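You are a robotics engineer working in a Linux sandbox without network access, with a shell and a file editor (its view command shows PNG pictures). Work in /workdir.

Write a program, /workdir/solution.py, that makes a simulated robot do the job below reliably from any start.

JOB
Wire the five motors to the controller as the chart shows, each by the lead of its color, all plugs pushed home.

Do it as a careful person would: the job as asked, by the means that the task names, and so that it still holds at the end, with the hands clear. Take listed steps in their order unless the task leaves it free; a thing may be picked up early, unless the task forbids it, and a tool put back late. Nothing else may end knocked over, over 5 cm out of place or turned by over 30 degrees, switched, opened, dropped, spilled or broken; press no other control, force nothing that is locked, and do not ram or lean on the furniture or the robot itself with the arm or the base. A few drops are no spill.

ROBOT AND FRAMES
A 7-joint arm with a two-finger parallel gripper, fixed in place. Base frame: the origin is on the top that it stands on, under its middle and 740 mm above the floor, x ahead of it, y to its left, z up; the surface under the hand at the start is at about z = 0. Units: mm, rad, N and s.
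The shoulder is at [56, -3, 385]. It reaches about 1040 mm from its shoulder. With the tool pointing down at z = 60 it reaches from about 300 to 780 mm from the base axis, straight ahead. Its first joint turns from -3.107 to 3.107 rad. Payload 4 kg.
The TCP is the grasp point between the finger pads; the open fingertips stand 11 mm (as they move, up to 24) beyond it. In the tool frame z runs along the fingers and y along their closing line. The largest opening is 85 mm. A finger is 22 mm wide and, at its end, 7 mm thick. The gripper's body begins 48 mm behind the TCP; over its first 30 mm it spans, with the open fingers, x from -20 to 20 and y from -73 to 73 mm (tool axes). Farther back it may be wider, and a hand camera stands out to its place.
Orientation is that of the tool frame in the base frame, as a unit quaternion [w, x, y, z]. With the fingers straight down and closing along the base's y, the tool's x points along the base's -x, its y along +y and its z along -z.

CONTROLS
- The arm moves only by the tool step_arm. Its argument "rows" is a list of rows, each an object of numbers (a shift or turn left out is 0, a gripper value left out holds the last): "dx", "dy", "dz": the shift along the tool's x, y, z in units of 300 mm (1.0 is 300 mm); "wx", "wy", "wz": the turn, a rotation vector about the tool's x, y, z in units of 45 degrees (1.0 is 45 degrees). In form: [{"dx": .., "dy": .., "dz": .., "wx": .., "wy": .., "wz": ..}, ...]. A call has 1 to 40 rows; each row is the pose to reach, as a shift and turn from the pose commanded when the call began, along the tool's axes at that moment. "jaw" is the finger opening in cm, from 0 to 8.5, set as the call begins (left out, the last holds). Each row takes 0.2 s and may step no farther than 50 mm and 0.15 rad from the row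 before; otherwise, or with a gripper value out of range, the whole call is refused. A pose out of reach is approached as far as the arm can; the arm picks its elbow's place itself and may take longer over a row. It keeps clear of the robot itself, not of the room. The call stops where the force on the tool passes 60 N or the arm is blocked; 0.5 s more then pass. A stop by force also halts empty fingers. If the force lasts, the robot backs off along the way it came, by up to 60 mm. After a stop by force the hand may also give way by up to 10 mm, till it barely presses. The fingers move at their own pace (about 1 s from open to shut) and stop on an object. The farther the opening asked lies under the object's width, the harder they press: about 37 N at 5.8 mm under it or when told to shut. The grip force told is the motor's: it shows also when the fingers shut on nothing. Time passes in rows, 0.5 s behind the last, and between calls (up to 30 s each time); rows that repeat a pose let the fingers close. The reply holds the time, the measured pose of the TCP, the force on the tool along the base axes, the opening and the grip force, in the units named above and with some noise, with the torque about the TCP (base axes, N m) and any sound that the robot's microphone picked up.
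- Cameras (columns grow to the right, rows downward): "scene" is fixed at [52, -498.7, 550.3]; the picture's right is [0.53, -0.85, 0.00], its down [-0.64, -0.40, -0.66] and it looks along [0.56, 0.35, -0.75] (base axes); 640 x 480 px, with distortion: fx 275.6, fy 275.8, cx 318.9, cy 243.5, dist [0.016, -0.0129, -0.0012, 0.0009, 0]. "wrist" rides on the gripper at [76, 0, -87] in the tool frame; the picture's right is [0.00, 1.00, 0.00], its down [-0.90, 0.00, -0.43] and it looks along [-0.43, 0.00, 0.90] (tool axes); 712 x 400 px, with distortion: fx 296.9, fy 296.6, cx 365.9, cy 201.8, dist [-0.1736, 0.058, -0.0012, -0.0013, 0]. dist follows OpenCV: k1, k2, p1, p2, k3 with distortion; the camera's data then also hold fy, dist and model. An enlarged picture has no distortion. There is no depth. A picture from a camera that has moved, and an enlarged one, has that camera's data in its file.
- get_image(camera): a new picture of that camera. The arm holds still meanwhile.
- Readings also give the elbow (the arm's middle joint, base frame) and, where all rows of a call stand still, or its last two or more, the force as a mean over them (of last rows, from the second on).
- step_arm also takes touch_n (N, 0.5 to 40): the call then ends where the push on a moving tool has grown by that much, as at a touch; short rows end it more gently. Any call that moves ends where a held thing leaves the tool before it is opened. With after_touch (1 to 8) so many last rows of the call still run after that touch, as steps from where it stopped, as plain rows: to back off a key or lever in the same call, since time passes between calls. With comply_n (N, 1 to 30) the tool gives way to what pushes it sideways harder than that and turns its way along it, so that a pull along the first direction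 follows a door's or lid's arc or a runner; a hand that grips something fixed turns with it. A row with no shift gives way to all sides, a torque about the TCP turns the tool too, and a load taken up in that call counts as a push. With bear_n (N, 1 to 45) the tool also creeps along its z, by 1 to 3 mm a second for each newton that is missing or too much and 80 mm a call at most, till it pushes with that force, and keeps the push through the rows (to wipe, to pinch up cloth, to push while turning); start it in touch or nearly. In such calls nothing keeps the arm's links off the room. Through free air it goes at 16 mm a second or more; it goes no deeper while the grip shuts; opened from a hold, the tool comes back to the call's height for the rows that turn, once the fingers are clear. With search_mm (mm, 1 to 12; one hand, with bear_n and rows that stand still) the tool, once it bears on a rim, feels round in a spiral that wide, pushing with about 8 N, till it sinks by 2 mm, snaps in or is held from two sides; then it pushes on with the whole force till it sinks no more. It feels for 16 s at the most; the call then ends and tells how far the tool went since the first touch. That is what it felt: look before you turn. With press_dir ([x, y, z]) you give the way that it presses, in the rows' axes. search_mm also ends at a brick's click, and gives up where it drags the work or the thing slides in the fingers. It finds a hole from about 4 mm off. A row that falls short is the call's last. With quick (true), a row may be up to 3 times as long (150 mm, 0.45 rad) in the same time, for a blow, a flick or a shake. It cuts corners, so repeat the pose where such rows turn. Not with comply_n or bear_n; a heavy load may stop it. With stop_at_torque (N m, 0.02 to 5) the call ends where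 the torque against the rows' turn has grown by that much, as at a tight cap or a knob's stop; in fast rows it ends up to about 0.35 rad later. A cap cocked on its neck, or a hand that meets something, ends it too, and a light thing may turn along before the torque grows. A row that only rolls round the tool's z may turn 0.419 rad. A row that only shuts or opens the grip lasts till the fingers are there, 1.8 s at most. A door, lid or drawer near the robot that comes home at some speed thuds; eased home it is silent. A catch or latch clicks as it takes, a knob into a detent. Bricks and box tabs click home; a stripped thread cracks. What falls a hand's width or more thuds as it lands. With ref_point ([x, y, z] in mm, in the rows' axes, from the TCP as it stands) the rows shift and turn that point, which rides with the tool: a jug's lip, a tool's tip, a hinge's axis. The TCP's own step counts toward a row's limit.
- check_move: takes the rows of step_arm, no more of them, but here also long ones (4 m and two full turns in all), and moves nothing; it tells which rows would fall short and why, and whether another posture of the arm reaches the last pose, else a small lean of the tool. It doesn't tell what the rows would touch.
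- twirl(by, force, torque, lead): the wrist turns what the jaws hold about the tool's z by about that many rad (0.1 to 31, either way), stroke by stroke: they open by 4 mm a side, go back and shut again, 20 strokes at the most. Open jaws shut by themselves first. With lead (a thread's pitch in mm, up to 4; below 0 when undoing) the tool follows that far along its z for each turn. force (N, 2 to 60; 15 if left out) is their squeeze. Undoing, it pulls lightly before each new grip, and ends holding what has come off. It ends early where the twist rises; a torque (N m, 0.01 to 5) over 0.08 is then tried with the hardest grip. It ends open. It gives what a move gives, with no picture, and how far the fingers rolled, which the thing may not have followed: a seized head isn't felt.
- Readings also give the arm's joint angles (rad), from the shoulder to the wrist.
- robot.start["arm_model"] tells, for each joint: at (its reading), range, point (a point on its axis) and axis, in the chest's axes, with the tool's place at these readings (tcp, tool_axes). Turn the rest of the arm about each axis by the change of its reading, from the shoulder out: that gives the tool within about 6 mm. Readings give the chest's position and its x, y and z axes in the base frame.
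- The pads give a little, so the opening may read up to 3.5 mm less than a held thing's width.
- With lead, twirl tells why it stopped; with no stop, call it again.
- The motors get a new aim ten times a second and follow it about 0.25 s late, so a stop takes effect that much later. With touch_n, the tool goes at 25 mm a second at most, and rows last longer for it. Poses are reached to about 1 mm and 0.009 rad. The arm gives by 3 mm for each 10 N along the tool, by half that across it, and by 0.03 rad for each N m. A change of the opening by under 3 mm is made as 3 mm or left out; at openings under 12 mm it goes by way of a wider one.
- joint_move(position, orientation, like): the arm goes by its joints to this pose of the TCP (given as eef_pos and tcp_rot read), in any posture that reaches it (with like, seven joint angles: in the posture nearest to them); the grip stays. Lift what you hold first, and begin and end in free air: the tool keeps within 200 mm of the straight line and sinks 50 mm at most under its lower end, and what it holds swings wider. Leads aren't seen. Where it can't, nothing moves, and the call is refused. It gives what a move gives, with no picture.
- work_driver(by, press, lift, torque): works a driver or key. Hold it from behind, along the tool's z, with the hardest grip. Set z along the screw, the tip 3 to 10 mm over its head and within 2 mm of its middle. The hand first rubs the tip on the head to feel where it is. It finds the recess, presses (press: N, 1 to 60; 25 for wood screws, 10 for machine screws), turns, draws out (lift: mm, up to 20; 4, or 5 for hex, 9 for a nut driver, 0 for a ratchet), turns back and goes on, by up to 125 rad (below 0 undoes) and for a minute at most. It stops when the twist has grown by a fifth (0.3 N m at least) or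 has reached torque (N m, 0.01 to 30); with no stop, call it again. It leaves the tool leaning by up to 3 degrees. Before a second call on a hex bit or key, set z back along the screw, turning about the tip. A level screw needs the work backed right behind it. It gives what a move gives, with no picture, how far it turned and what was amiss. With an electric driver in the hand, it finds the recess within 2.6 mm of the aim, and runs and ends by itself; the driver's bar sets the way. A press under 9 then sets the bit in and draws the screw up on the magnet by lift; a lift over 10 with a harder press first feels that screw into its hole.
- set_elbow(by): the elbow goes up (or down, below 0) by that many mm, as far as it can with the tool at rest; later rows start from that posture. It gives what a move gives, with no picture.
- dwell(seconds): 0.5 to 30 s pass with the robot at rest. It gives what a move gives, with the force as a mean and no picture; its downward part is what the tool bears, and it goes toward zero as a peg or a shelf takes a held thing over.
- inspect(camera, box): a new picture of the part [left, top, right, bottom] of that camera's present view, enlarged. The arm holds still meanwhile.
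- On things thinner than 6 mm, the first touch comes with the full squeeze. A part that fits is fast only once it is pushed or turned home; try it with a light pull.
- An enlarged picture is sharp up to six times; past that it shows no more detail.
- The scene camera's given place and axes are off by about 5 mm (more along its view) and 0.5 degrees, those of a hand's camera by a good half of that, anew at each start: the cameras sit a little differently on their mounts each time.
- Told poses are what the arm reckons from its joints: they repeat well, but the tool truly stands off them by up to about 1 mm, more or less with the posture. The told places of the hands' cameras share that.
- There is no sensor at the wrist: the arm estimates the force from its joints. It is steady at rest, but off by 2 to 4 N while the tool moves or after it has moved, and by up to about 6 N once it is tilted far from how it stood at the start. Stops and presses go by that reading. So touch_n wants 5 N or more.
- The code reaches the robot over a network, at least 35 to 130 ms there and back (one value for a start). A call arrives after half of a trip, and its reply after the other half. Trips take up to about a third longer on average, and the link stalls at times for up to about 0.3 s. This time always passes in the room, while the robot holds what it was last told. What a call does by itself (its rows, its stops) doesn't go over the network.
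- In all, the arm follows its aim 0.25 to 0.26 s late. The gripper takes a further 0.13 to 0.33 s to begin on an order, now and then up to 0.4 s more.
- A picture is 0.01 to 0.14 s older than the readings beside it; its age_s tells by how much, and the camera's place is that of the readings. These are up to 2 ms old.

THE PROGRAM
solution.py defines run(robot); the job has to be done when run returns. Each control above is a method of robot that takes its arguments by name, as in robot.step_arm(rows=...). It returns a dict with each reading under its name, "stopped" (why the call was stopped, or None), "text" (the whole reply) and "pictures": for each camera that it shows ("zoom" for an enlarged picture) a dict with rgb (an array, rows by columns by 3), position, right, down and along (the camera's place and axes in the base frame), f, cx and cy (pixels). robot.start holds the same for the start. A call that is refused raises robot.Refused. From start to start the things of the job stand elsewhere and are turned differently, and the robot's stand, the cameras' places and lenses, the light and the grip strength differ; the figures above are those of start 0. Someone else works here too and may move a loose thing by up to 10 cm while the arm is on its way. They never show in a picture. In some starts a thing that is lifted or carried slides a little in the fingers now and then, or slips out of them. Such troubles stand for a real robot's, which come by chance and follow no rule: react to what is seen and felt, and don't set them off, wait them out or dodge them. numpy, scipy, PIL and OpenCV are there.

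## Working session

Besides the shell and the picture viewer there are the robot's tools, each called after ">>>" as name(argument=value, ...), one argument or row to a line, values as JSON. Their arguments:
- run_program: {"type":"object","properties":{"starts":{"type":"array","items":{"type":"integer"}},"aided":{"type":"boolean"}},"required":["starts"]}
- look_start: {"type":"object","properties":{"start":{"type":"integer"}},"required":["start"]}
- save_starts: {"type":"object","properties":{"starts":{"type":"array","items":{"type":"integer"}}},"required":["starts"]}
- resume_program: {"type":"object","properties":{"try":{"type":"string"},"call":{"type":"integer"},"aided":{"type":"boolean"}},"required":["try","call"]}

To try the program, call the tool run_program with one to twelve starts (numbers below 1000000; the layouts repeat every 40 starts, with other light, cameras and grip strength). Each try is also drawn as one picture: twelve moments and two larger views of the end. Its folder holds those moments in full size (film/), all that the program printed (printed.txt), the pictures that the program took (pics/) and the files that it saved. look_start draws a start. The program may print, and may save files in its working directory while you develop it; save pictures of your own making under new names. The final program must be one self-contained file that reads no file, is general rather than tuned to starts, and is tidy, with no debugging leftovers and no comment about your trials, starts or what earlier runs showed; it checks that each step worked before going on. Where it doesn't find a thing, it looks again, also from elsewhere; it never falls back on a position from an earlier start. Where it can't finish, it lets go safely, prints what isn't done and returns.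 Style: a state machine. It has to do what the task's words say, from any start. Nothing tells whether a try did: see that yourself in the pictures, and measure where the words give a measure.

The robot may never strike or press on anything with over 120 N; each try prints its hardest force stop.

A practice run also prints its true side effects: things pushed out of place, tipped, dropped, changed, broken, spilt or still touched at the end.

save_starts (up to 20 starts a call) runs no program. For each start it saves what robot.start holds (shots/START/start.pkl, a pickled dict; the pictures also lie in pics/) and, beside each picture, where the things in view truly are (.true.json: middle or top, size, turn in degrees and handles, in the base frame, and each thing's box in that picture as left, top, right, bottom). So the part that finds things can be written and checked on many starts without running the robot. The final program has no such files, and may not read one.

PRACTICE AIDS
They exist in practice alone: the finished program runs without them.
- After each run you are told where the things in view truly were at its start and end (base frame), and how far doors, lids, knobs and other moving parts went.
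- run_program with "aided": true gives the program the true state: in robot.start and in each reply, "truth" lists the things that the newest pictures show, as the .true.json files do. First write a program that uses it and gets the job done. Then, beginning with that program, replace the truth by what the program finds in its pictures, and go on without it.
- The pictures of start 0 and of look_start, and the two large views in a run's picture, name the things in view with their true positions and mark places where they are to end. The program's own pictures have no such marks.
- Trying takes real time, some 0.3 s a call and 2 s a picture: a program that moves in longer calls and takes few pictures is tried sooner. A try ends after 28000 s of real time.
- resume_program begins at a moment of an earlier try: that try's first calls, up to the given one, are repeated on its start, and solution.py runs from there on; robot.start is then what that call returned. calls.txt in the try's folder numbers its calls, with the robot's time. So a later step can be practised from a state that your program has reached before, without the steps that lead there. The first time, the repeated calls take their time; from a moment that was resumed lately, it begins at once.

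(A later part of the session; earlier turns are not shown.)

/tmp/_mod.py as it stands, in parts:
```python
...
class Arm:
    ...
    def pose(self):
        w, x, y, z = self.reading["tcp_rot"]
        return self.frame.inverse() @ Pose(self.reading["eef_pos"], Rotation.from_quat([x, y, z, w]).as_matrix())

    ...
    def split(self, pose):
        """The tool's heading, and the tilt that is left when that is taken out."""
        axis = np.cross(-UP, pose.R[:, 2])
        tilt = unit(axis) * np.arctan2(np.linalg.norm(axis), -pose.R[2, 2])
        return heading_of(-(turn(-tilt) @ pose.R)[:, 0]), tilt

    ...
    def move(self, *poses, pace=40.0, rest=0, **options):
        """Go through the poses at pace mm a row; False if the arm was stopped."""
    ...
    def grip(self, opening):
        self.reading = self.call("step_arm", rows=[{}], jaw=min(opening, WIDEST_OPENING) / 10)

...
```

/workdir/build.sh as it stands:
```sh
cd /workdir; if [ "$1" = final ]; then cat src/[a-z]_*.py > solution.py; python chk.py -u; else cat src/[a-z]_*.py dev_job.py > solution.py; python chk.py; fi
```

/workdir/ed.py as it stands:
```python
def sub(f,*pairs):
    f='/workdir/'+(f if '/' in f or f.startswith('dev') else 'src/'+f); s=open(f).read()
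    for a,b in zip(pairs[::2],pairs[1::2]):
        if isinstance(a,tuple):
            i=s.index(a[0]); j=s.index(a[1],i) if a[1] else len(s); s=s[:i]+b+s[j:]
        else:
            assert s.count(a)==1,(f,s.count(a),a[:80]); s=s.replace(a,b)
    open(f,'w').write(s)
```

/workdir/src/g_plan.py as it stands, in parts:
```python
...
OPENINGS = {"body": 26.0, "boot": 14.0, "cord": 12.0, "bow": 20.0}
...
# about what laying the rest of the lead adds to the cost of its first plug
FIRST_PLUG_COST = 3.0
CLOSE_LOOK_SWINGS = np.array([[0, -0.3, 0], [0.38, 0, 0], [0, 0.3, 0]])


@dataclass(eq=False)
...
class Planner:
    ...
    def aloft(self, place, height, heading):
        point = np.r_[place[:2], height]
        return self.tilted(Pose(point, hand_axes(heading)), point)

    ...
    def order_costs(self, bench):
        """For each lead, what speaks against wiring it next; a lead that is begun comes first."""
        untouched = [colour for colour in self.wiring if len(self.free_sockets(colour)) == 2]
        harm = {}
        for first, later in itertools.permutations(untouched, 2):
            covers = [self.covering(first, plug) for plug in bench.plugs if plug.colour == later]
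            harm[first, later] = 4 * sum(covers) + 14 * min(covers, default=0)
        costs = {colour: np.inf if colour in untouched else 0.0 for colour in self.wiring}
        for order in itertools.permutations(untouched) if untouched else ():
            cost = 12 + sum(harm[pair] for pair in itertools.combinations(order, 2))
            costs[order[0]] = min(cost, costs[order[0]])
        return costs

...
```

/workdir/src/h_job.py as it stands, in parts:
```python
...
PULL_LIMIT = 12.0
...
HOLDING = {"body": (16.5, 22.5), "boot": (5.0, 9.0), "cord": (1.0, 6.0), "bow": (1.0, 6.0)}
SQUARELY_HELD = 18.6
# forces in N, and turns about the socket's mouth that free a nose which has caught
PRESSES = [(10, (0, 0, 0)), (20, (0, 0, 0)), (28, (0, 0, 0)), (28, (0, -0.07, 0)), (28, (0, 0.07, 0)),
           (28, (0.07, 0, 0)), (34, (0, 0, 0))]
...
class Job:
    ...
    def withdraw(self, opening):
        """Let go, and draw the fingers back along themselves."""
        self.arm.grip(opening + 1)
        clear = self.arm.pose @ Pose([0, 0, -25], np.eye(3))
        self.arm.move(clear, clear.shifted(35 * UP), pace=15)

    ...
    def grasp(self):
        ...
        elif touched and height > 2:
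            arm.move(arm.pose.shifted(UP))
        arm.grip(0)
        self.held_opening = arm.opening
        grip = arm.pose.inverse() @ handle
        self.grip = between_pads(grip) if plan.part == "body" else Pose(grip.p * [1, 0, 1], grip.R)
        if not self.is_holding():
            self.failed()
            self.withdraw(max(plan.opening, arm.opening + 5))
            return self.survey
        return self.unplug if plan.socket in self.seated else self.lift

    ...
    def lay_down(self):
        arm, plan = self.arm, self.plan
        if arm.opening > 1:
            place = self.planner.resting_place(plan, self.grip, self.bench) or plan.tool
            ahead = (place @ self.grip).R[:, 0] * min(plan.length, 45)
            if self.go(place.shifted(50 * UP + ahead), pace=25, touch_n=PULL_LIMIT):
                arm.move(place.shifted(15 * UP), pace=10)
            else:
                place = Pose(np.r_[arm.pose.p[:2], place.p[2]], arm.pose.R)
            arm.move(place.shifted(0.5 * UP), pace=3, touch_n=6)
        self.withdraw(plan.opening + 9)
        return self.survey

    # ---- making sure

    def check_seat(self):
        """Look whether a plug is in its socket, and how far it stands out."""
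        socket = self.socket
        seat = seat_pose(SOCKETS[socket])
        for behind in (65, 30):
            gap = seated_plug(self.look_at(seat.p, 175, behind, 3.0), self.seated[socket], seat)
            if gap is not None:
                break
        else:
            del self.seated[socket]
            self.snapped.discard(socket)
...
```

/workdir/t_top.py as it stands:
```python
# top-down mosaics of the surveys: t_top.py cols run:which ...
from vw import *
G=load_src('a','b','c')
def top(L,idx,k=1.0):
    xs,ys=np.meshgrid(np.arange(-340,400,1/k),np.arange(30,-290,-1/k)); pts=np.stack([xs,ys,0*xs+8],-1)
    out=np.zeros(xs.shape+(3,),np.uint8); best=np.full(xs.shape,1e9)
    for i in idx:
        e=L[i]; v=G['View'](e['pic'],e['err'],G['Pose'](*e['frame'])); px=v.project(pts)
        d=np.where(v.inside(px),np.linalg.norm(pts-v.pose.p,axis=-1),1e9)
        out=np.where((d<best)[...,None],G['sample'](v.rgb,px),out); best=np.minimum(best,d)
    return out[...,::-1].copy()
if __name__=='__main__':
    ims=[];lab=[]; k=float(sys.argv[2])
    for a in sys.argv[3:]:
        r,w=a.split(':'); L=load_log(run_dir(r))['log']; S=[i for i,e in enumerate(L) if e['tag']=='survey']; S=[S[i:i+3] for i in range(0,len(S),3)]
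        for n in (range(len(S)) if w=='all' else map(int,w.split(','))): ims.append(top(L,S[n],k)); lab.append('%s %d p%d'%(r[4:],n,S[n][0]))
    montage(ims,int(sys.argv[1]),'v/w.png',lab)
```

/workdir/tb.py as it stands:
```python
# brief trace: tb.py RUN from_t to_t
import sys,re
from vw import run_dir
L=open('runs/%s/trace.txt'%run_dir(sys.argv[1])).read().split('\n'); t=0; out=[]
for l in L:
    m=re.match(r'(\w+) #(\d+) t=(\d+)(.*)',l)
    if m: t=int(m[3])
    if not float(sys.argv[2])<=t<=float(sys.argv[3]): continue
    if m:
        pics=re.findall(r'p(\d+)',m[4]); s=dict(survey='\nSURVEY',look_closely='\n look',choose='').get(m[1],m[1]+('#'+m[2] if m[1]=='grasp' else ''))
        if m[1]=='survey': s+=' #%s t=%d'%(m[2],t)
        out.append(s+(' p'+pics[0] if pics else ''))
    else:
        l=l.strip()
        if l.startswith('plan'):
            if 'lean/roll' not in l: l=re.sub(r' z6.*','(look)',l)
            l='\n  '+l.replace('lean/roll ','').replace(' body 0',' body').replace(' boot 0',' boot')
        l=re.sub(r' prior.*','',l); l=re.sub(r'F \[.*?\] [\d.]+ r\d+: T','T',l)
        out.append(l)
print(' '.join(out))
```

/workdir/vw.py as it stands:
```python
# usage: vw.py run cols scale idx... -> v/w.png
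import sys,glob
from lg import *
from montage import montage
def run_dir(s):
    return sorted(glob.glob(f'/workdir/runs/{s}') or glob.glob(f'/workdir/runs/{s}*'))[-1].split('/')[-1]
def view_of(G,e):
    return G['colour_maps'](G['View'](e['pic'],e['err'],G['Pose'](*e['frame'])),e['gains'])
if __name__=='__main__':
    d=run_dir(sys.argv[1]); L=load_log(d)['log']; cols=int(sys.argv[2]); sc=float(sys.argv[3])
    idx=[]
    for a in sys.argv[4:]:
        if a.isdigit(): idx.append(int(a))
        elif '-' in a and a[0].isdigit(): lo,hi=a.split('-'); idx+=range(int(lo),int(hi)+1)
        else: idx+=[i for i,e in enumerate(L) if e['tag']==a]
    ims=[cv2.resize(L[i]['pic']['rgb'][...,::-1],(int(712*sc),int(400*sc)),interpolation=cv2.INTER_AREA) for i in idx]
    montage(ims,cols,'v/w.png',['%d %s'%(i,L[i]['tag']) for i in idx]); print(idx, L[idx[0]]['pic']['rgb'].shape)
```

View /workdir/v/w.png

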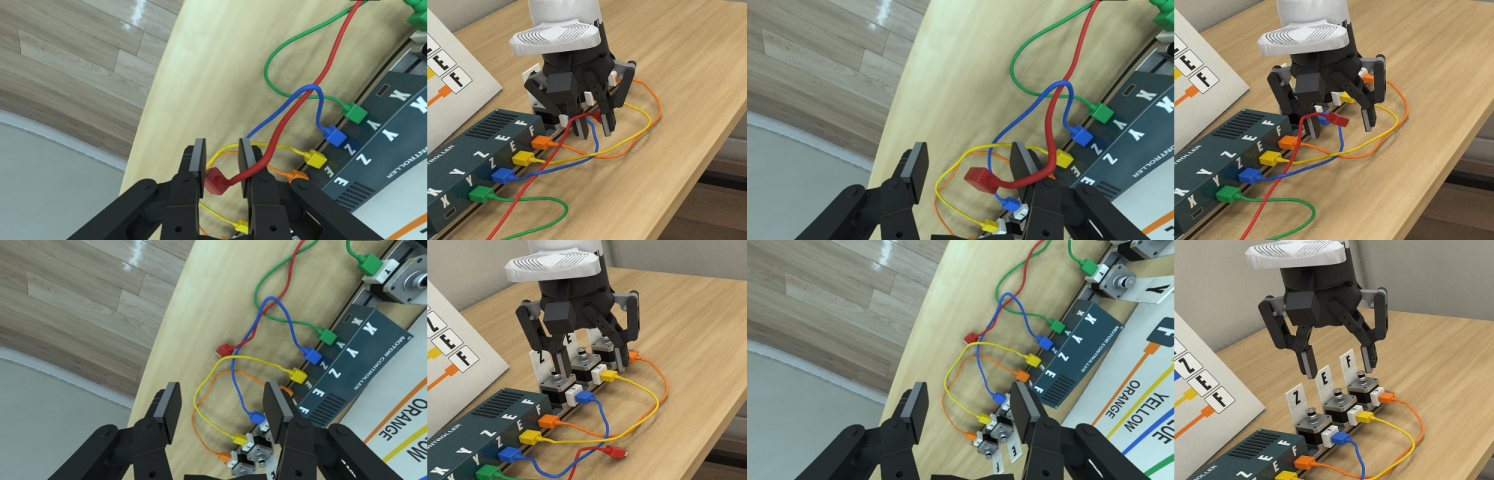

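```bash
cd /workdir && python - <<'EOF'
from ed import sub
sub('g_plan.py',
'''FIRST_PLUG_COST = 3.0
''','''FIRST_PLUG_COST = 3.0
# the costs of a wired cord over a loose plug, and on top of that over both plugs of a lead
COVERED_PLUG_COST, COVERED_LEAD_COST = 12.0, 40.0
''',
'''4 * sum(covers) + 14 * min(covers, default=0)''','''COVERED_PLUG_COST * sum(covers) + COVERED_LEAD_COST * min(covers, default=0)''')
sub('h_job.py',
'''        self.withdraw(plan.opening + 9)
        return self.survey
''','''        self.withdraw(plan.opening + 9)
        return self.rise

    def rise(self):
        """Go up with the fingers upright and apart, so that a lead that has caught on one of them slides off."""
        arm = self.arm
        place, heading = np.minimum(arm.pose.p, [np.inf, -60, np.inf]), arm.split(arm.pose)[0]
        for swing in (0, 0.8, -0.8):
            arm.move(*self.planner.aloft(place, 130, heading + swing), pace=20)
            arm.grip(SHEDDING_OPENING)
            if arm.move(*self.planner.aloft(place, 240, heading + swing), pace=20, touch_n=PULL_LIMIT):
                break
        arm.grip(OPENINGS["body"])
        return self.survey
''',
'''            self.withdraw(max(plan.opening, arm.opening + 5))
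            return self.survey
''','''            self.withdraw(max(plan.opening, arm.opening + 5))
            return self.rise
''',
'''SQUARELY_HELD = 18.6
''','''SQUARELY_HELD = 18.6
SHEDDING_OPENING = 60.0
''')
EOF
sh build.sh
```

```text
ok 2036 lines
```

>>> run_program(
  starts=[127,47,167,207,63,72,42,65,76,119],
)

```text
start 127: the program ran to its end; ended at 871 s after 468 calls; force stops 0; side effects: none; picture: runs/044_start127/film.png
truly, at the start (base frame, mm): red motor lead middle [669.0, -238.0, 4.0]; red plug middle [676.0, -145.0, 6.0], turned -23.0 degrees; red plug middle [732.0, -167.0, 7.0], turned -23.0 degrees; green motor lead middle [450.0, -249.0, 3.0]; green plug middle [399.0, -171.0, 6.0], turned 14.0 degrees; green plug middle [456.0, -156.0, 6.0], turned 15.0 degrees; blue motor lead middle [700.0, -161.0, 3.0]; blue plug middle [714.0, -68.0, 6.0], turned -27.0 degrees; blue plug middle [768.0, -96.0, 6.0], turned -27.0 degrees; yellow motor lead middle [245.0, -173.0, 3.0]; yellow plug middle [245.0, -79.0, 6.0], turned -18.0 degrees; yellow plug middle [302.0, -98.0, 6.0], turned -18.0 degrees; orange motor lead middle [521.0, -148.0, 3.0]; orange plug middle [454.0, -81.0, 6.0], turned 28.0 degrees; orange plug middle [508.0, -55.0, 6.0], turned 26.0 degrees
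truly, at the end (base frame, mm): red motor lead middle [390.0, -136.0, 18.0]; red plug middle [310.0, -59.0, 34.0], turned 0.0 degrees; red plug middle [444.0, -48.0, 33.0], turned -1.0 degrees; green motor lead middle [431.0, -140.0, 15.0]; green plug middle [375.0, -59.0, 34.0], turned 0.0 degrees; green plug middle [482.0, -48.0, 34.0], turned 0.0 degrees; blue motor lead middle [587.0, -137.0, 14.0]; blue plug middle [520.0, -48.0, 34.0], turned 0.0 degrees; blue plug middle [665.0, -59.0, 34.0], turned 0.0 degrees; yellow motor lead middle [640.0, -137.0, 17.0]; yellow plug middle [558.0, -48.0, 34.0], turned 1.0 degrees; yellow plug middle [730.0, -59.0, 34.0], turned 0.0 degrees; orange motor lead middle [666.0, -115.0, 27.0]; orange plug middle [597.0, -48.0, 34.0], turned 3.0 degrees; orange plug middle [795.0, -59.0, 34.0], turned 0.0 degrees; wiring chart middle [523.0, 229.0, 133.0], turned 11.0 degrees
o4^ oM o9b g6 g1 rC rB r0b^ r5b! r5 b2^ b7 y3^ y8 | seated 10 snapped 10 gaps 0.4..1.1 cpu 101 elbow 390 J4 short 0

start 47: the program ran to its end; ended at 1036 s after 560 calls; force stops 0; side effects: none; picture: runs/044_start47/film.png
truly, at the start (base frame, mm): red motor lead middle [669.0, -238.0, 4.0]; red plug middle [676.0, -145.0, 6.0], turned -23.0 degrees; red plug middle [732.0, -167.0, 7.0], turned -23.0 degrees; green motor lead middle [450.0, -249.0, 3.0]; green plug middle [399.0, -170.0, 6.0], turned 14.0 degrees; green plug middle [456.0, -156.0, 6.0], turned 15.0 degrees; blue motor lead middle [700.0, -161.0, 3.0]; blue plug middle [714.0, -68.0, 6.0], turned -27.0 degrees; blue plug middle [768.0, -96.0, 6.0], turned -27.0 degrees; yellow motor lead middle [245.0, -172.0, 3.0]; yellow plug middle [245.0, -79.0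, 6.0], turned -18.0 degrees; yellow plug middle [302.0, -98.0, 6.0], turned -18.0 degrees; orange motor lead middle [522.0, -148.0, 3.0]; orange plug middle [454.0, -81.0, 6.0], turned 28.0 degrees; orange plug middle [508.0, -55.0, 6.0], turned 26.0 degrees
truly, at the end (base frame, mm): red motor lead middle [379.0, -140.0, 18.0]; red plug middle [310.0, -59.0, 35.0], turned 0.0 degrees; red plug middle [444.0, -48.0, 34.0], turned -1.0 degrees; green motor lead middle [430.0, -140.0, 15.0]; green plug middle [375.0, -59.0, 34.0], turned 0.0 degrees; green plug middle [482.0, -48.0, 34.0], turned -1.0 degrees; blue motor lead middle [588.0, -137.0, 14.0]; blue plug middle [520.0, -48.0, 34.0], turned 0.0 degrees; blue plug middle [665.0, -59.0, 34.0], turned 0.0 degrees; yellow motor lead middle [640.0, -137.0, 18.0]; yellow plug middle [558.0, -48.0, 34.0], turned 1.0 degrees; yellow plug middle [730.0, -59.0, 34.0], turned 0.0 degrees; orange motor lead middle [675.0, -127.0, 21.0]; orange plug middle [596.0, -48.0, 34.0], turned 1.0 degrees; orange plug middle [794.0, -59.0, 34.0], turned -2.0 degrees; wiring chart middle [523.0, 229.0, 133.0], turned 11.0 degrees
o4^ oM oM oM o4^U o9b~ o9b g6 g1 rB r0^ r5b! r5 b2^ b7 y3^ y8 | seated 10 snapped 10 gaps 0.3..0.9 cpu 117 elbow 384 J5 short 0

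start 167: the program ran to its end; ended at 1018 s after 549 calls; force stops 0; side effects: none; picture: runs/044_start167/film.png
truly, at the start (base frame, mm): red motor lead middle [669.0, -238.0, 4.0]; red plug middle [676.0, -145.0, 6.0], turned -23.0 degrees; red plug middle [732.0, -167.0, 7.0], turned -23.0 degrees; green motor lead middle [450.0, -249.0, 3.0]; green plug middle [399.0, -171.0, 6.0], turned 14.0 degrees; green plug middle [456.0, -156.0, 6.0], turned 15.0 degrees; blue motor lead middle [700.0, -161.0, 3.0]; blue plug middle [714.0, -68.0, 6.0], turned -27.0 degrees; blue plug middle [768.0, -96.0, 6.0], turned -27.0 degrees; yellow motor lead middle [245.0, -173.0, 3.0]; yellow plug middle [245.0, -79.0, 6.0], turned -18.0 degrees; yellow plug middle [302.0, -98.0, 6.0], turned -18.0 degrees; orange motor lead middle [521.0, -148.0, 3.0]; orange plug middle [454.0, -81.0, 6.0], turned 28.0 degrees; orange plug middle [508.0, -55.0, 6.0], turned 26.0 degrees; wiring chart middle [523.0, 229.0, 133.0], turned 11.0 degrees
truly, at the end (base frame, mm): red motor lead middle [402.0, -92.0, 23.0]; red plug middle [310.0, -59.0, 34.0], turned 1.0 degrees; red plug middle [444.0, -48.0, 34.0], turned -180.0 degrees; green motor lead middle [430.0, -140.0, 15.0]; green plug middle [375.0, -59.0, 34.0], turned 0.0 degrees; green plug middle [482.0, -48.0, 34.0], turned 0.0 degrees; blue motor lead middle [587.0, -137.0, 14.0]; blue plug middle [520.0, -48.0, 34.0], turned 0.0 degrees; blue plug middle [665.0, -59.0, 34.0], turned 0.0 degrees; yellow motor lead middle [638.0, -136.0, 16.0]; yellow plug middle [558.0, -48.0, 34.0], turned 0.0 degrees; yellow plug middle [730.0, -59.0, 34.0], turned 0.0 degrees; orange motor lead middle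 [659.0, -111.0, 23.0]; orange plug middle [596.0, -48.0, 34.0], turned 0.0 degrees; orange plug middle [795.0, -59.0, 33.0], turned 0.0 degrees; wiring chart middle [523.0, 229.0, 133.0], turned 11.0 degrees
o4^ oM oM o9b g1 g6 rB r5^ rM rB rB r0 b2^ b7 y3^ y8 P4 P9 | seated 10 snapped 10 gaps 0.4..1.0 cpu 105 elbow 355 J1 short 0

start 207: the program ran to its end; ended at 916 s after 497 calls; force stops 0; side effects: none; picture: runs/044_start207/film.png
truly, at the start (base frame, mm): red motor lead middle [669.0, -238.0, 4.0]; red plug middle [676.0, -145.0, 6.0], turned -23.0 degrees; red plug middle [732.0, -167.0, 7.0], turned -23.0 degrees; green motor lead middle [450.0, -249.0, 3.0]; green plug middle [399.0, -171.0, 6.0], turned 14.0 degrees; green plug middle [456.0, -156.0, 6.0], turned 15.0 degrees; blue motor lead middle [700.0, -161.0, 3.0]; blue plug middle [714.0, -68.0, 6.0], turned -27.0 degrees; blue plug middle [768.0, -96.0, 6.0], turned -27.0 degrees; yellow motor lead middle [245.0, -173.0, 3.0]; yellow plug middle [245.0, -79.0, 6.0], turned -18.0 degrees; yellow plug middle [302.0, -98.0, 6.0], turned -18.0 degrees; orange motor lead middle [521.0, -148.0, 3.0]; orange plug middle [454.0, -81.0, 6.0], turned 28.0 degrees; orange plug middle [508.0, -55.0, 6.0], turned 26.0 degrees
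truly, at the end (base frame, mm): red motor lead middle [383.0, -139.0, 18.0]; red plug middle [310.0, -59.0, 34.0], turned 1.0 degrees; red plug middle [444.0, -48.0, 34.0], turned -1.0 degrees; green motor lead middle [430.0, -140.0, 15.0]; green plug middle [375.0, -59.0, 34.0], turned 0.0 degrees; green plug middle [482.0, -48.0, 34.0], turned -1.0 degrees; blue motor lead middle [587.0, -137.0, 14.0]; blue plug middle [520.0, -48.0, 34.0], turned 0.0 degrees; blue plug middle [665.0, -59.0, 34.0], turned -1.0 degrees; yellow motor lead middle [640.0, -137.0, 17.0]; yellow plug middle [558.0, -48.0, 33.0], turned 1.0 degrees; yellow plug middle [730.0, -59.0, 34.0], turned 0.0 degrees; orange motor lead middle [665.0, -115.0, 26.0]; orange plug middle [596.0, -48.0, 34.0], turned 1.0 degrees; orange plug middle [795.0, -59.0, 34.0], turned -1.0 degrees; wiring chart middle [523.0, 229.0, 133.0], turned 11.0 degrees
o4^ oM o9b g6 g1++ rC rB r0^ r5b! r5 b2^ b7 y3^ y8 | seated 10 snapped 10 gaps 0.6..1.0 cpu 97 elbow 390 J5 short 0

start 63: the program ran to its end; ended at 1766 s after 927 calls; force stops 0; side effects: none; picture: runs/044_start63/film.png
truly, at the start (base frame, mm): red motor lead middle [730.0, 1.0, 3.0]; red plug middle [705.0, 91.0, 6.0], turned -3.0 degrees; red plug middle [765.0, 88.0, 6.0], turned -3.0 degrees; green motor lead middle [459.0, -90.0, 4.0]; green plug middle [404.0, -11.0, 6.0], turned 16.0 degrees; green plug middle [464.0, 1.0, 6.0], turned 16.0 degrees; blue motor lead middle [937.0, 15.0, 3.0]; blue plug middle [921.0, 107.0, 6.0], turned -8.0 degrees; blue plug middle [980.0, 99.0, 6.0], turned -8.0 degrees; yellow motor lead middle [266.0, 91.0, 3.0]; yellow plug middle [223.0, 163.0, 6.0], turned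 31.0 degrees; yellow plug middle [274.0, 194.0, 6.0], turned 31.0 degrees; orange motor lead middle [544.0, -78.0, 3.0]; orange plug middle [560.0, 13.0, 6.0], turned -31.0 degrees; orange plug middle [614.0, -14.0, 6.0], turned -28.0 degrees; wiring chart middle [635.0, 374.0, 133.0], turned 0.0 degrees
truly, at the end (base frame, mm): red motor lead middle [460.0, 22.0, 46.0]; red plug middle [360.0, 91.0, 33.0], turned 0.0 degrees; red plug middle [494.0, 102.0, 35.0], turned -2.0 degrees; green motor lead middle [497.0, 15.0, 19.0]; green plug middle [425.0, 91.0, 34.0], turned 0.0 degrees; green plug middle [532.0, 102.0, 34.0], turned 0.0 degrees; blue motor lead middle [656.0, 57.0, 17.0]; blue plug middle [570.0, 102.0, 34.0], turned -179.0 degrees; blue plug middle [715.0, 91.0, 33.0], turned 179.0 degrees; yellow motor lead middle [667.0, 27.0, 21.0]; yellow plug middle [780.0, 91.0, 35.0], turned 180.0 degrees; yellow plug middle [608.0, 102.0, 34.0], turned -180.0 degrees; orange motor lead middle [735.0, 13.0, 24.0]; orange plug middle [647.0, 102.0, 34.0], turned 2.0 degrees; orange plug middle [845.0, 91.0, 34.0], turned 0.0 degrees; wiring chart middle [635.0, 374.0, 133.0], turned 0.0 degrees
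g6 g1 r0^ r5 o9b^!lin o4 o9b yM y8^!lif bC bH b2^ b7 yC yC y3^!lif y3^!lif y3^!car y3b^! y3^ yB y8!lin y8!lif y8 P1 P6 P5 | seated 10 snapped 10 gaps 0.5..1.3 cpu 215 elbow 292 J11 short 0

start 72: the program ran to its end; ended at 921 s after 487 calls; force stops 0; side effects: none; picture: runs/044_start72/film.png
truly, at the start (base frame, mm): red motor lead middle [689.0, -283.0, 3.0]; red plug middle [703.0, -190.0, 6.0], turned -27.0 degrees; red plug middle [756.0, -217.0, 6.0], turned -27.0 degrees; green motor lead middle [451.0, -300.0, 3.0]; green plug middle [429.0, -208.0, 6.0], turned -5.0 degrees; green plug middle [488.0, -214.0, 6.0], turned -5.0 degrees; blue motor lead middle [846.0, -230.0, 3.0]; blue plug middle [834.0, -137.0, 6.0], turned -11.0 degrees; blue plug middle [893.0, -149.0, 6.0], turned -11.0 degrees; yellow motor lead middle [329.0, -293.0, 3.0]; yellow plug middle [295.0, -206.0, 6.0], turned 2.0 degrees; yellow plug middle [355.0, -203.0, 6.0], turned 3.0 degrees; orange motor lead middle [559.0, -223.0, 3.0]; orange plug middle [553.0, -129.0, 6.0], turned -15.0 degrees; orange plug middle [611.0, -144.0, 6.0], turned -15.0 degrees
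truly, at the end (base frame, mm): red motor lead middle [430.0, -190.0, 19.0]; red plug middle [360.0, -109.0, 34.0], turned 1.0 degrees; red plug middle [494.0, -98.0, 34.0], turned 0.0 degrees; green motor lead middle [481.0, -191.0, 17.0]; green plug middle [425.0, -109.0, 34.0], turned 0.0 degrees; green plug middle [532.0, -98.0, 34.0], turned -1.0 degrees; blue motor lead middle [641.0, -188.0, 15.0]; blue plug middle [570.0, -98.0, 34.0], turned 0.0 degrees; blue plug middle [715.0, -109.0, 34.0], turned 0.0 degrees; yellow motor lead middle [689.0, -186.0, 14.0]; yellow plug middle [608.0, -98.0, 34.0], turned 1.0 degrees; yellow plug middle [779.0, -109.0, 34.0], turned -2.0 degrees; orange motor lead middle [740.0, -183.0, 14.0]; orange plug middle [646.0, -98.0, 34.0], turned 1.0 degrees; orange plug middle [844.0, -109.0, 34.0], turned -2.0 degrees; wiring chart middle [573.0, 146.0, 133.0], turned -10.0 degrees
g6 g1 r5^ r0!lin r5^U r0 o9b^ o4 y3^ y8b bC bC b2^ b7 | seated 10 snapped 10 gaps 0.5..0.9 cpu 100 elbow 387 J1 short 0

start 42: the program ran to its end; ended at 1024 s after 530 calls; force stops 0; side effects: none; picture: runs/044_start42/film.png
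truly, at the start (base frame, mm): red motor lead middle [550.0, 343.0, 4.0]; red plug middle [488.0, 412.0, 6.0], turned 24.0 degrees; red plug middle [542.0, 437.0, 6.0], turned 23.0 degrees; green motor lead middle [399.0, 124.0, 3.0]; green plug middle [345.0, 200.0, 6.0], turned 16.0 degrees; green plug middle [403.0, 218.0, 6.0], turned 16.0 degrees; blue motor lead middle [676.0, 455.0, 3.0]; blue plug middle [608.0, 519.0, 6.0], turned 28.0 degrees; blue plug middle [661.0, 547.0, 6.0], turned 28.0 degrees; yellow motor lead middle [359.0, 53.0, 4.0]; yellow plug middle [279.0, 104.0, 6.0], turned 39.0 degrees; yellow plug middle [327.0, 140.0, 6.0], turned 39.0 degrees; orange motor lead middle [510.0, 292.0, 3.0]; orange plug middle [420.0, 311.0, 6.0], turned 59.0 degrees; orange plug middle [447.0, 363.0, 7.0], turned 58.0 degrees; wiring chart middle [311.0, 536.0, 133.0], turned 36.0 degrees
truly, at the end (base frame, mm): red motor lead middle [366.0, 169.0, 17.0]; red plug middle [261.0, 178.0, 34.0], turned 45.0 degrees; red plug middle [347.0, 280.0, 34.0], turned 44.0 degrees; green motor lead middle [404.0, 205.0, 16.0]; green plug middle [307.0, 224.0, 34.0], turned 46.0 degrees; green plug middle [374.0, 307.0, 34.0], turned 45.0 degrees; blue motor lead middle [516.0, 320.0, 18.0]; blue plug middle [512.0, 429.0, 34.0], turned -135.0 degrees; blue plug middle [401.0, 334.0, 34.0], turned -135.0 degrees; yellow motor lead middle [549.0, 357.0, 14.0]; yellow plug middle [428.0, 361.0, 34.0], turned 46.0 degrees; yellow plug middle [557.0, 475.0, 34.0], turned 45.0 degrees; orange motor lead middle [581.0, 396.0, 16.0]; orange plug middle [603.0, 521.0, 34.0], turned -135.0 degrees; orange plug middle [455.0, 388.0, 34.0], turned -134.0 degrees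; wiring chart middle [311.0, 536.0, 133.0], turned 36.0 degrees
g6 g1 r5^ rB! r0 oC o4^ o9b! o9b! oM o9b y3^ y8 bC b2^ b7 | seated 10 snapped 10 gaps 0.6..1.0 cpu 117 elbow 404 J5 short 0

start 65: the program ran to its end; ended at 677 s after 371 calls; force stops 0; side effects: none; picture: runs/044_start65/film.png
truly, at the start (base frame, mm): red motor lead middle [698.0, -192.0, 3.0]; red plug middle [701.0, -98.0, 6.0], turned -21.0 degrees; red plug middle [757.0, -120.0, 6.0], turned -21.0 degrees; green motor lead middle [391.0, -138.0, 3.0]; green plug middle [375.0, -37.0, 6.0], turned -39.0 degrees; green plug middle [421.0, -75.0, 6.0], turned -39.0 degrees; blue motor lead middle [835.0, -201.0, 3.0]; blue plug middle [843.0, -108.0, 6.0], turned -24.0 degrees; blue plug middle [898.0, -132.0, 6.0], turned -24.0 degrees; yellow motor lead middle [298.0, -239.0, 1.0]; yellow plug middle [281.0, -146.0, 6.0], turned -8.0 degrees; yellow plug middle [340.0, -155.0, 6.0], turned -8.0 degrees; orange motor lead middle [573.0, -191.0, 3.0]; orange plug middle [534.0, -106.0, 6.0], turned 6.0 degrees; orange plug middle [594.0, -100.0, 6.0], turned 6.0 degrees; wiring chart middle [594.0, 252.0, 133.0], turned -2.0 degrees
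truly, at the end (base frame, mm): red motor lead middle [429.0, -90.0, 16.0]; red plug middle [360.0, -9.0, 34.0], turned 0.0 degrees; red plug middle [494.0, 2.0, 34.0], turned 0.0 degrees; green motor lead middle [518.0, -75.0, 16.0]; green plug middle [425.0, -9.0, 34.0], turned 0.0 degrees; green plug middle [532.0, 2.0, 34.0], turned -1.0 degrees; blue motor lead middle [641.0, -88.0, 14.0]; blue plug middle [570.0, 2.0, 34.0], turned 1.0 degrees; blue plug middle [715.0, -9.0, 34.0], turned 0.0 degrees; yellow motor lead middle [691.0, -86.0, 16.0]; yellow plug middle [608.0, 2.0, 34.0], turned 0.0 degrees; yellow plug middle [780.0, -9.0, 34.0], turned 0.0 degrees; orange motor lead middle [741.0, -84.0, 18.0]; orange plug middle [646.0, 2.0, 34.0], turned 1.0 degrees; orange plug middle [845.0, -9.0, 34.0], turned 0.0 degrees; wiring chart middle [594.0, 252.0, 133.0], turned -2.0 degrees
g1 g6 r0^ r5 b2b^ b7 oB o4^ o9b y3^ y8b | seated 10 snapped 10 gaps 0.4..1.1 cpu 69 elbow 431 J1 short 0

start 76: the program ran to its end; ended at 811 s after 407 calls; force stops 0; side effects: none; picture: runs/044_start76/film.png
truly, at the start (base frame, mm): red motor lead middle [436.0, 5.0, 3.0]; red plug middle [512.0, -51.0, 6.0], turned -145.0 degrees; red plug middle [462.0, -85.0, 6.0], turned -145.0 degrees; green motor lead middle [786.0, 37.0, 3.0]; green plug middle [781.0, -58.0, 6.0], turned 160.0 degrees; green plug middle [726.0, -35.0, 6.0], turned 158.0 degrees; blue motor lead middle [257.0, 85.0, 3.0]; blue plug middle [304.0, 4.0, 6.0], turned -168.0 degrees; blue plug middle [245.0, -8.0, 6.0], turned -168.0 degrees; yellow motor lead middle [886.0, 89.0, 3.0]; yellow plug middle [908.0, -2.0, 6.0], turned 175.0 degrees; yellow plug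 middle [849.0, 3.0, 6.0], turned 175.0 degrees; orange motor lead middle [568.0, 31.0, 3.0]; orange plug middle [627.0, -41.0, 6.0], turned -159.0 degrees; orange plug middle [571.0, -62.0, 6.0], turned -159.0 degrees; wiring chart middle [674.0, -355.0, 133.0], turned -171.0 degrees
truly, at the end (base frame, mm): red motor lead middle [767.0, -12.0, 16.0]; red plug middle [840.0, -91.0, 34.0], turned -179.0 degrees; red plug middle [706.0, -102.0, 34.0], turned 179.0 degrees; green motor lead middle [718.0, -11.0, 14.0]; green plug middle [775.0, -91.0, 34.0], turned -180.0 degrees; green plug middle [668.0, -102.0, 34.0], turned 180.0 degrees; blue motor lead middle [563.0, -12.0, 14.0]; blue plug middle [630.0, -102.0, 34.0], turned -180.0 degrees; blue plug middle [485.0, -91.0, 34.0], turned 179.0 degrees; yellow motor lead middle [508.0, -12.0, 18.0]; yellow plug middle [592.0, -102.0, 34.0], turned -180.0 degrees; yellow plug middle [420.0, -91.0, 34.0], turned 179.0 degrees; orange motor lead middle [456.0, -17.0, 14.0]; orange plug middle [554.0, -102.0, 34.0], turned -180.0 degrees; orange plug middle [355.0, -91.0, 34.0], turned 179.0 degrees; wiring chart middle [674.0, -355.0, 133.0], turned -171.0 degrees
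g1^ g6 r0^ rM r5b o9^ o4 b2^ b7 yB y8^ y3 | seated 10 snapped 10 gaps 0.4..0.9 cpu 78 elbow 409 J7 short 0

start 119: the program ran to its end; ended at 998 s after 554 calls; force stops 0; side effects: none; picture: runs/044_start119/film.png
truly, at the start (base frame, mm): red motor lead middle [783.0, -253.0, 3.0]; red plug middle [743.0, -168.0, 6.0], turned 6.0 degrees; red plug middle [803.0, -162.0, 6.0], turned 6.0 degrees; green motor lead middle [417.0, -257.0, 4.0]; green plug middle [410.0, -164.0, 6.0], turned -14.0 degrees; green plug middle [468.0, -177.0, 6.0], turned -15.0 degrees; blue motor lead middle [912.0, -212.0, 3.0]; blue plug middle [892.0, -120.0, 6.0], turned -7.0 degrees; blue plug middle [951.0, -127.0, 6.0], turned -7.0 degrees; yellow motor lead middle [342.0, -284.0, 4.0]; yellow plug middle [293.0, -204.0, 6.0], turned 12.0 degrees; yellow plug middle [353.0, -191.0, 6.0], turned 12.0 degrees; orange motor lead middle [513.0, -274.0, 3.0]; orange plug middle [527.0, -181.0, 6.0], turned -27.0 degrees; orange plug middle [581.0, -208.0, 6.0], turned -28.0 degrees
truly, at the end (base frame, mm): red motor lead middle [431.0, -190.0, 17.0]; red plug middle [360.0, -109.0, 34.0], turned 1.0 degrees; red plug middle [494.0, -98.0, 34.0], turned 0.0 degrees; green motor lead middle [480.0, -190.0, 16.0]; green plug middle [425.0, -109.0, 34.0], turned 0.0 degrees; green plug middle [532.0, -98.0, 34.0], turned 0.0 degrees; blue motor lead middle [639.0, -188.0, 14.0]; blue plug middle [570.0, -98.0, 34.0], turned 1.0 degrees; blue plug middle [715.0, -109.0, 34.0], turned 0.0 degrees; yellow motor lead middle [689.0, -186.0, 14.0]; yellow plug middle [608.0, -98.0, 34.0], turned 1.0 degrees; yellow plug middle [780.0, -109.0,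 34.0], turned 0.0 degrees; orange motor lead middle [739.0, -182.0, 14.0]; orange plug middle [646.0, -98.0, 34.0], turned 2.0 degrees; orange plug middle [844.0, -109.0, 34.0], turned -2.0 degrees; wiring chart middle [675.0, 113.0, 133.0], turned -2.0 degrees
o4^ oM o9b g6 g1 r5^ r0 y3^ y8b~ P8 P8 bC! bH bB b2^ b7 | seated 10 snapped 10 gaps 0.2..1.0 cpu 106 elbow 371 J4 short 0
```

```bash
cd /workdir && python t_top.py 4 0.53 044_start63:0,4,7,8,9,10,11,13,14,15,16,17,18,19,20,21 044_start119:0,7,9,11 && python tb.py 044_start63 330 1500 | cut -c1-260 | grep -v "^ look\|(look)" | sed 's/JOINT.*-> \[[^]]*\]//' | head -90
```

```text
rise 
SURVEY #181 t=346 p55 o[84 -149]128 o[120 -70]114 y[-348 47]122 b[410 -16]78 b[349 -7]77  
  plan o[84 -149]128 z6 p0 r3 cov0 sock 4 body cost 14.4 end-1 [9 0] tip 0 snag 0.0 reach 635 
  plan o[84 -149]128 z6 p0 r0 cov0 sock 4 body cost 14.2 end-1 [9 0] tip 0 snag 0.0 reach 633 grasp#193 #197 [88.5 -154.4 24.3] T jaw 18.0 lift p61 held [-5.1 0.1 20.8][-0.1 7.2 -0.5] 0.94 18.0 carry line_up p62 held [-5.0 -0.4 20.8][-0.2 6.9 -0.4] 0.94 18.0 s
SURVEY #209 t=393 p63 o[122 -53]91 y[-347 46]121 b[410 -16]77 b[350 -7]78  
  plan o[122 -53]91 z6 p0 r2 cov0 sock 9 boot cost 2.1 [-1 -11] tip -0 snag 0.0 reach 574 
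  plan o[122 -53]91 z6 p0 r0 cov0 sock 9 boot cost 2.0 [-0 -13] tip 0 snag 0.0 reach 561 grasp#221 jaw 7.6 lift p69 boot [-0.0 3.6] 7.6 carry line_up p70 boot [0.0 1.6] 7.6 socket [0.3 -0.1 -0.1] push press 10N/-6.2 17N/-5.7 21N/-0.3 snap 1N/-0.3 jaw 7.6 
SURVEY #239 t=443 p71  y[-348 46]121 y[-298 78]120 b[351 -7]78 b[410 -16]78  
  plan y[-348 46]121 z6 p-5 r0 cov0 sock None body cost 20.8 end-1 [-38 0] tip 0 snag 0.0 reach 293 grasp#258 #263 [-339.4 35.3 25.7] T jaw 18.0 lift lay_down rest [-115 -70 6] hd 89 rise 
SURVEY #274 t=523 p80  y[-243 -36]168 y[-121 -62]79 b[410 -16]78 b[350 -7]75  
  plan y[-121 -62]79 z6 p0 r2 cov0 sock 8 boot cost 20.1 end1 [0 -14] tip 0 snag 2.7 reach 311 lay [10 -149] 20 
  plan y[-119 -63]81 z8 p-2 r14 cov0 sock 8 body cost 15.6 end1 [15 11] tip 3 snag 0.0 reach 444 lay [10 -149] 20 grasp#288 jaw 18.0 lift #294 [-113.9 -76.9 79.5] F [1 2 -3] 0.0 r11: the held thing left the tool; the commanded pose is now lay_down rise 
SURVEY #300 t=573 p86 y[-240 -38]167 y[-152 -50]107 b[410 -16]78 b[350 -8]76  
  plan y[-152 -50]107 z6 p-1 r0 cov0 sock 8 body cost 15.8 end1 [15 0] tip 4 snag 0.0 reach 373 lay [10 -149] 20 
  plan b[351 -6]81 z6 p0 r0 cov8 sock None cord 72 cost 23.7 end-1 [-43 -0] tip -0 snag 0.0 reach 717 grasp#330 jaw 2.4 lift lay_down rest [125 -142 3] hd 89 rise 
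SURVEY #345 t=669 p101  y[-240 -38]168 y[-152 -50]108 b[294 -47]52 b[189 -113]25  
  plan b[189 -113]25 z6 p0 r1 cov5 sock 2 body cost 16.7 end-1 [17 0] tip 0 snag 3.0 reach 614 lay [130 -120] -139 
  plan y[-152 -50]108 z6 p-2 r0 cov0 sock 3 body cost 23.0 end-1 [6 0] tip -0 snag 0.1 reach 367 lay [238 -149] 159 
  plan b[237 -174]21 z2 p0 r0 cov0 sock None bow 0 cost 26.5 end0 RESORT [14 0] tip -0 snag 0.0 reach 678 
SURVEY #371 t=718 p113  y[-150 -48]109 y[-243 -39]-79 b[294 -47]53 b[189 -113]26  
  plan b[189 -113]26 z6 p0 r2 cov9 sock 2 body cost 16.9 end-1 [8 -0] tip 0 snag 3.2 reach 655 lay [130 -120] -139 
  plan y[-150 -48]109 z6 p-4 r3 cov0 sock 3 body cost 23.6 end-1 [13 1] tip 0 snag 0.1 reach 380 lay [238 -149] 159 
  plan b[247 -169]28 z2 p0 r0 cov0 sock None bow 0 cost 26.5 end0 RESORT [14 0] tip -0 snag 0.0 reach 693 
SURVEY #396 t=764 p125  y[-240 -39]168 y[-156 -50]104 b[294 -47]51 b[189 -113]25  
  plan b[189 -113]25 z6 p0 r-1 cov5 sock 2 body cost 15.0 end-1 [17 -0] tip -0 snag 1.2 reach 614 lay [130 -120] -139 
  plan b[247 -168]32 z2 p0 r0 cov0 sock None bow 0 cost 26.5 end0 RESORT [14 0] tip -0 snag 0.0 reach 696 grasp#415 #419 [243.3 -171.2 25.3] T jaw 2.8 lift lay_down rest [125 -70 2] hd 90 rise 
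SURVEY #430 t=837 p134  y[-240 -39]168 y[-152 -50]107 b[251 -119]-24 b[165 -88]67  
  plan b[165 -88]67 z6 p4 r-1 cov0 sock 2 body cost 13.5 end-1 [13 -0] tip 0 snag 0.0 reach 648 lay [130 -120] -139 
  plan b[251 -119]-24 z6 p-1 r-1 cov0 sock 7 body cost 14.3 end1 [7 0] tip 0 snag 0.7 reach 723 lay [15 -110] 20 
  plan b[164 -88]68 z6 p6 r3 cov27 sock 2 body cost 15.2 end-1 [32 1] tip 0 snag 0.0 reach 637 lay [130 -120] -139 grasp#449 jaw 18.0 lift p143 held [-2.2 -0.4 23.7][-0.7 26.1 0.1] 1.00 18.0 carry line_up p144 held [-2.0 -0.4 23.9][-0.3 26.1 0.1] 1.00 18.0 soc
SURVEY #469 t=927 p145 y[-240 -39]168 y[-151 -50]108 b[119 -90]12  
  plan b[119 -90]12 z6 p-1 r0 cov0 sock 7 body cost 0.7 [-1 -0] tip -0 snag 0.0 reach 635 
  plan b[120 -90]12 z6 p0 r0 cov24 sock 7 body cost 2.6 [-0 0] tip 4 snag 0.4 reach 628 grasp#481 jaw 18.0 lift p151 held [-4.7 -0.6 21.9][0.1 0.2 0.1] 0.92 18.0 carry line_up p152 held [-4.0 -0.1 22.3][0.2 -0.2 -0.3] 1.00 18.0 socket [0.3 0.1 0.1] push press 
SURVEY #497 t=975 p153 y[-240 -38]168 y[-151 -50]108  
  plan y[-151 -50]108 z6 p-2 r0 cov0 sock 8 body cost 15.9 end1 [15 0] tip 5 snag 0.0 reach 373 lay [10 -149] 20 
  plan y[-240 -38]167 z6 p0 r0 cov42 sock None cord 60 cost 24.7 end1 [-0 0] tip 0 snag 0.0 reach 331 grasp#515 #519 [-186.1 -63.9 23.8] T jaw 2.4 lift lay_down rest [-25 -130 5] hd 89 #524 [-24.2 -130.8 29.9] T rise 
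SURVEY #530 t=1042 p162  y[-34 -108]12 y[-35 -82]142  
  plan y[-34 -108]12 z6 p0 r0 cov0 sock 3 body cost 18.1 end-1 [26 -0] tip 4 snag 0.0 reach 351 lay [168 -120] -139 
  plan y[-34 -108]11 z7 p3 r2 cov39 sock None cord 66 cost 25.8 end-1 [-0 0] tip 0 snag 0.0 reach 415 grasp#549 #553 [-97.6 -118.0 23.4] T jaw 2.4 lift lay_down rest [20 -136 6] hd 89 rise 
SURVEY #564 t=1111 p171 y[40 -127]101 y[-26 -107]15  
  plan y[40 -127]101 z6 p2 r-11 cov0 sock 8 body cost 15.6 end1 [19 -9] tip 0 snag 0.0 reach 544 lay [10 -149] 20 
  plan y[-26 -107]15 z6 p0 r1 cov0 sock 3 body cost 15.7 end-1 [-0 -0] tip 4 snag 0.0 reach 480 lay [168 -120] -139 
  plan y[-25 -106]14 z6 p0 r0 cov34 sock 3 body cost 25.3 end-1 [17 0] tip 0 snag 7.9 reach 397 lay [168 -120] -139 grasp#582 #586 [-36.4 -110.9 29.6] T jaw 18.0 lift p180 held [-10.0 -0.5 28.6][2.4 17.4 -0.3] 0.82 18.0 crossed 0.34 lay_down rest [20 -70 6] hd
SURVEY #600 t=1179 p181  y[61 -111]104 y[-4 -81]73  
  plan y[61 -111]104 z6 p1 r-9 cov0 sock 8 boot cost 14.5 end1 [2 -14] tip -0 snag 0.0 reach 507 
  plan y[-4 -81]73 z6 p1 r0 cov0 sock 3 body cost 15.0 end-1 [10 0] tip 0 snag 0.0 reach 492 lay [168 -120] -139 
  plan y[-5 -81]73 z7 p0 r12 cov31 sock 3 body cost 21.2 end-1 [26 -0] tip 0 snag 3.1 reach 453 lay [168 -120] -139 grasp#619 #623 [-9.5 -95.4 29.0] T jaw 18.8 lift p190 held [-11.6 0.5 31.6][8.1 38.6 -1.7] 0.81 18.8 lay_down rest [35 -70 6] hd 89 rise 
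SURVEY #636 t=1246 p191 y[11 -84]75 y[72 -91]106  
  plan y[72 -91]106 z6 p1 r-8 cov0 sock 8 boot cost 14.9 end1 [1 -13] tip 0 snag 0.0 reach 523 
  plan y[11 -84]75 z6 p1 r2 cov0 sock 3 body cost 15.6 end-1 [10 0] tip -0 snag 0.4 reach 508 lay [168 -120] -139 
  plan y[11 -84]76 z7 p-1 r13 cov18 sock 3 body cost 20.5 end-1 [7 11] tip 0 snag 4.4 reach 572 lay [168 -120] -139 grasp#654 #658 [12.9 -90.2 27.3] T jaw 18.4 lift p200 held [-4.1 -0.5 22.0][-2.1 15.3 0.6] 0.69 18.4 carry #662 [9.3 -92.4 218.1] T lay_down res
SURVEY #671 t=1317 p201  y[7 -72]149 y[18 -58]122  
  plan y[-67 -116]53 z2 p0 r0 cov0 sock None bow 0 cost 26.5 end0 RESORT [-0 0] tip 0 snag 0.0 reach 445 
SURVEY #678 t=1327 p204 y[-0 -61]93 y[-0 -80]129  
  plan y[-0 -80]129 z6 p3 r0 cov0 sock 3 boot cost 20.4 end-1 [3 -8] tip -0 snag 1.5 reach 504 lay [198 -105] 137 
  plan y[7 -72]149 z6 p0 r0 cov1 sock 3 boot cost 19.3 end-1 [-0 9] tip 0 snag 0.5 reach 572 lay [198 -105] 137 grasp#690 jaw 3.6 rise 
SURVEY #702 t=1378 p210 y[6 -62]130 y[14 -95]78  
  plan y[6 -62]130 z6 p3 r-3 cov0 sock 8 body cost 15.5 end1 [21 -0] tip 3 snag 0.0 reach 597 lay [80 -110] 20 
  plan y[14 -95]78 z6 p5 r0 cov0 sock 3 boot cost 21.4 end-1 [6 -4] tip -0 snag 2.3 reach 495 lay [198 -105] 137 
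  plan y[8 -65]134 z12 p20 r-22 cov54 sock 3 body cost 26.8 end1 [29 -5] tip 0 snag 1.8 reach 598 lay [198 -105] 137 grasp#720 #724 [15.2 -76.9 28.5] T jaw 18.4 lift p219 held [-3.1 -0.2 22.0][-2.7 13.3 0.2] 0.77 18.4 carry line_up p220 held [-3.4 -0.4 22.9][-
SURVEY #739 t=1456 p221  y[161 -141]51  
  plan y[161 -141]51 z6 p0 r3 cov7 sock 8 body cost 2.7 [16 1] tip 4 snag 0.2 reach 626 
  plan y[161 -140]51 z6 p1 r15 cov67 sock None boot cost 5.8 [2 8] tip 0 snag 0.3 reach 689 grasp#752 #756 [148.0 -161.4 25.6] T jaw 7.2 lift lay_down rest [140 -85 6] hd 26 #761 [119.0 -93.3 30.7] T
```

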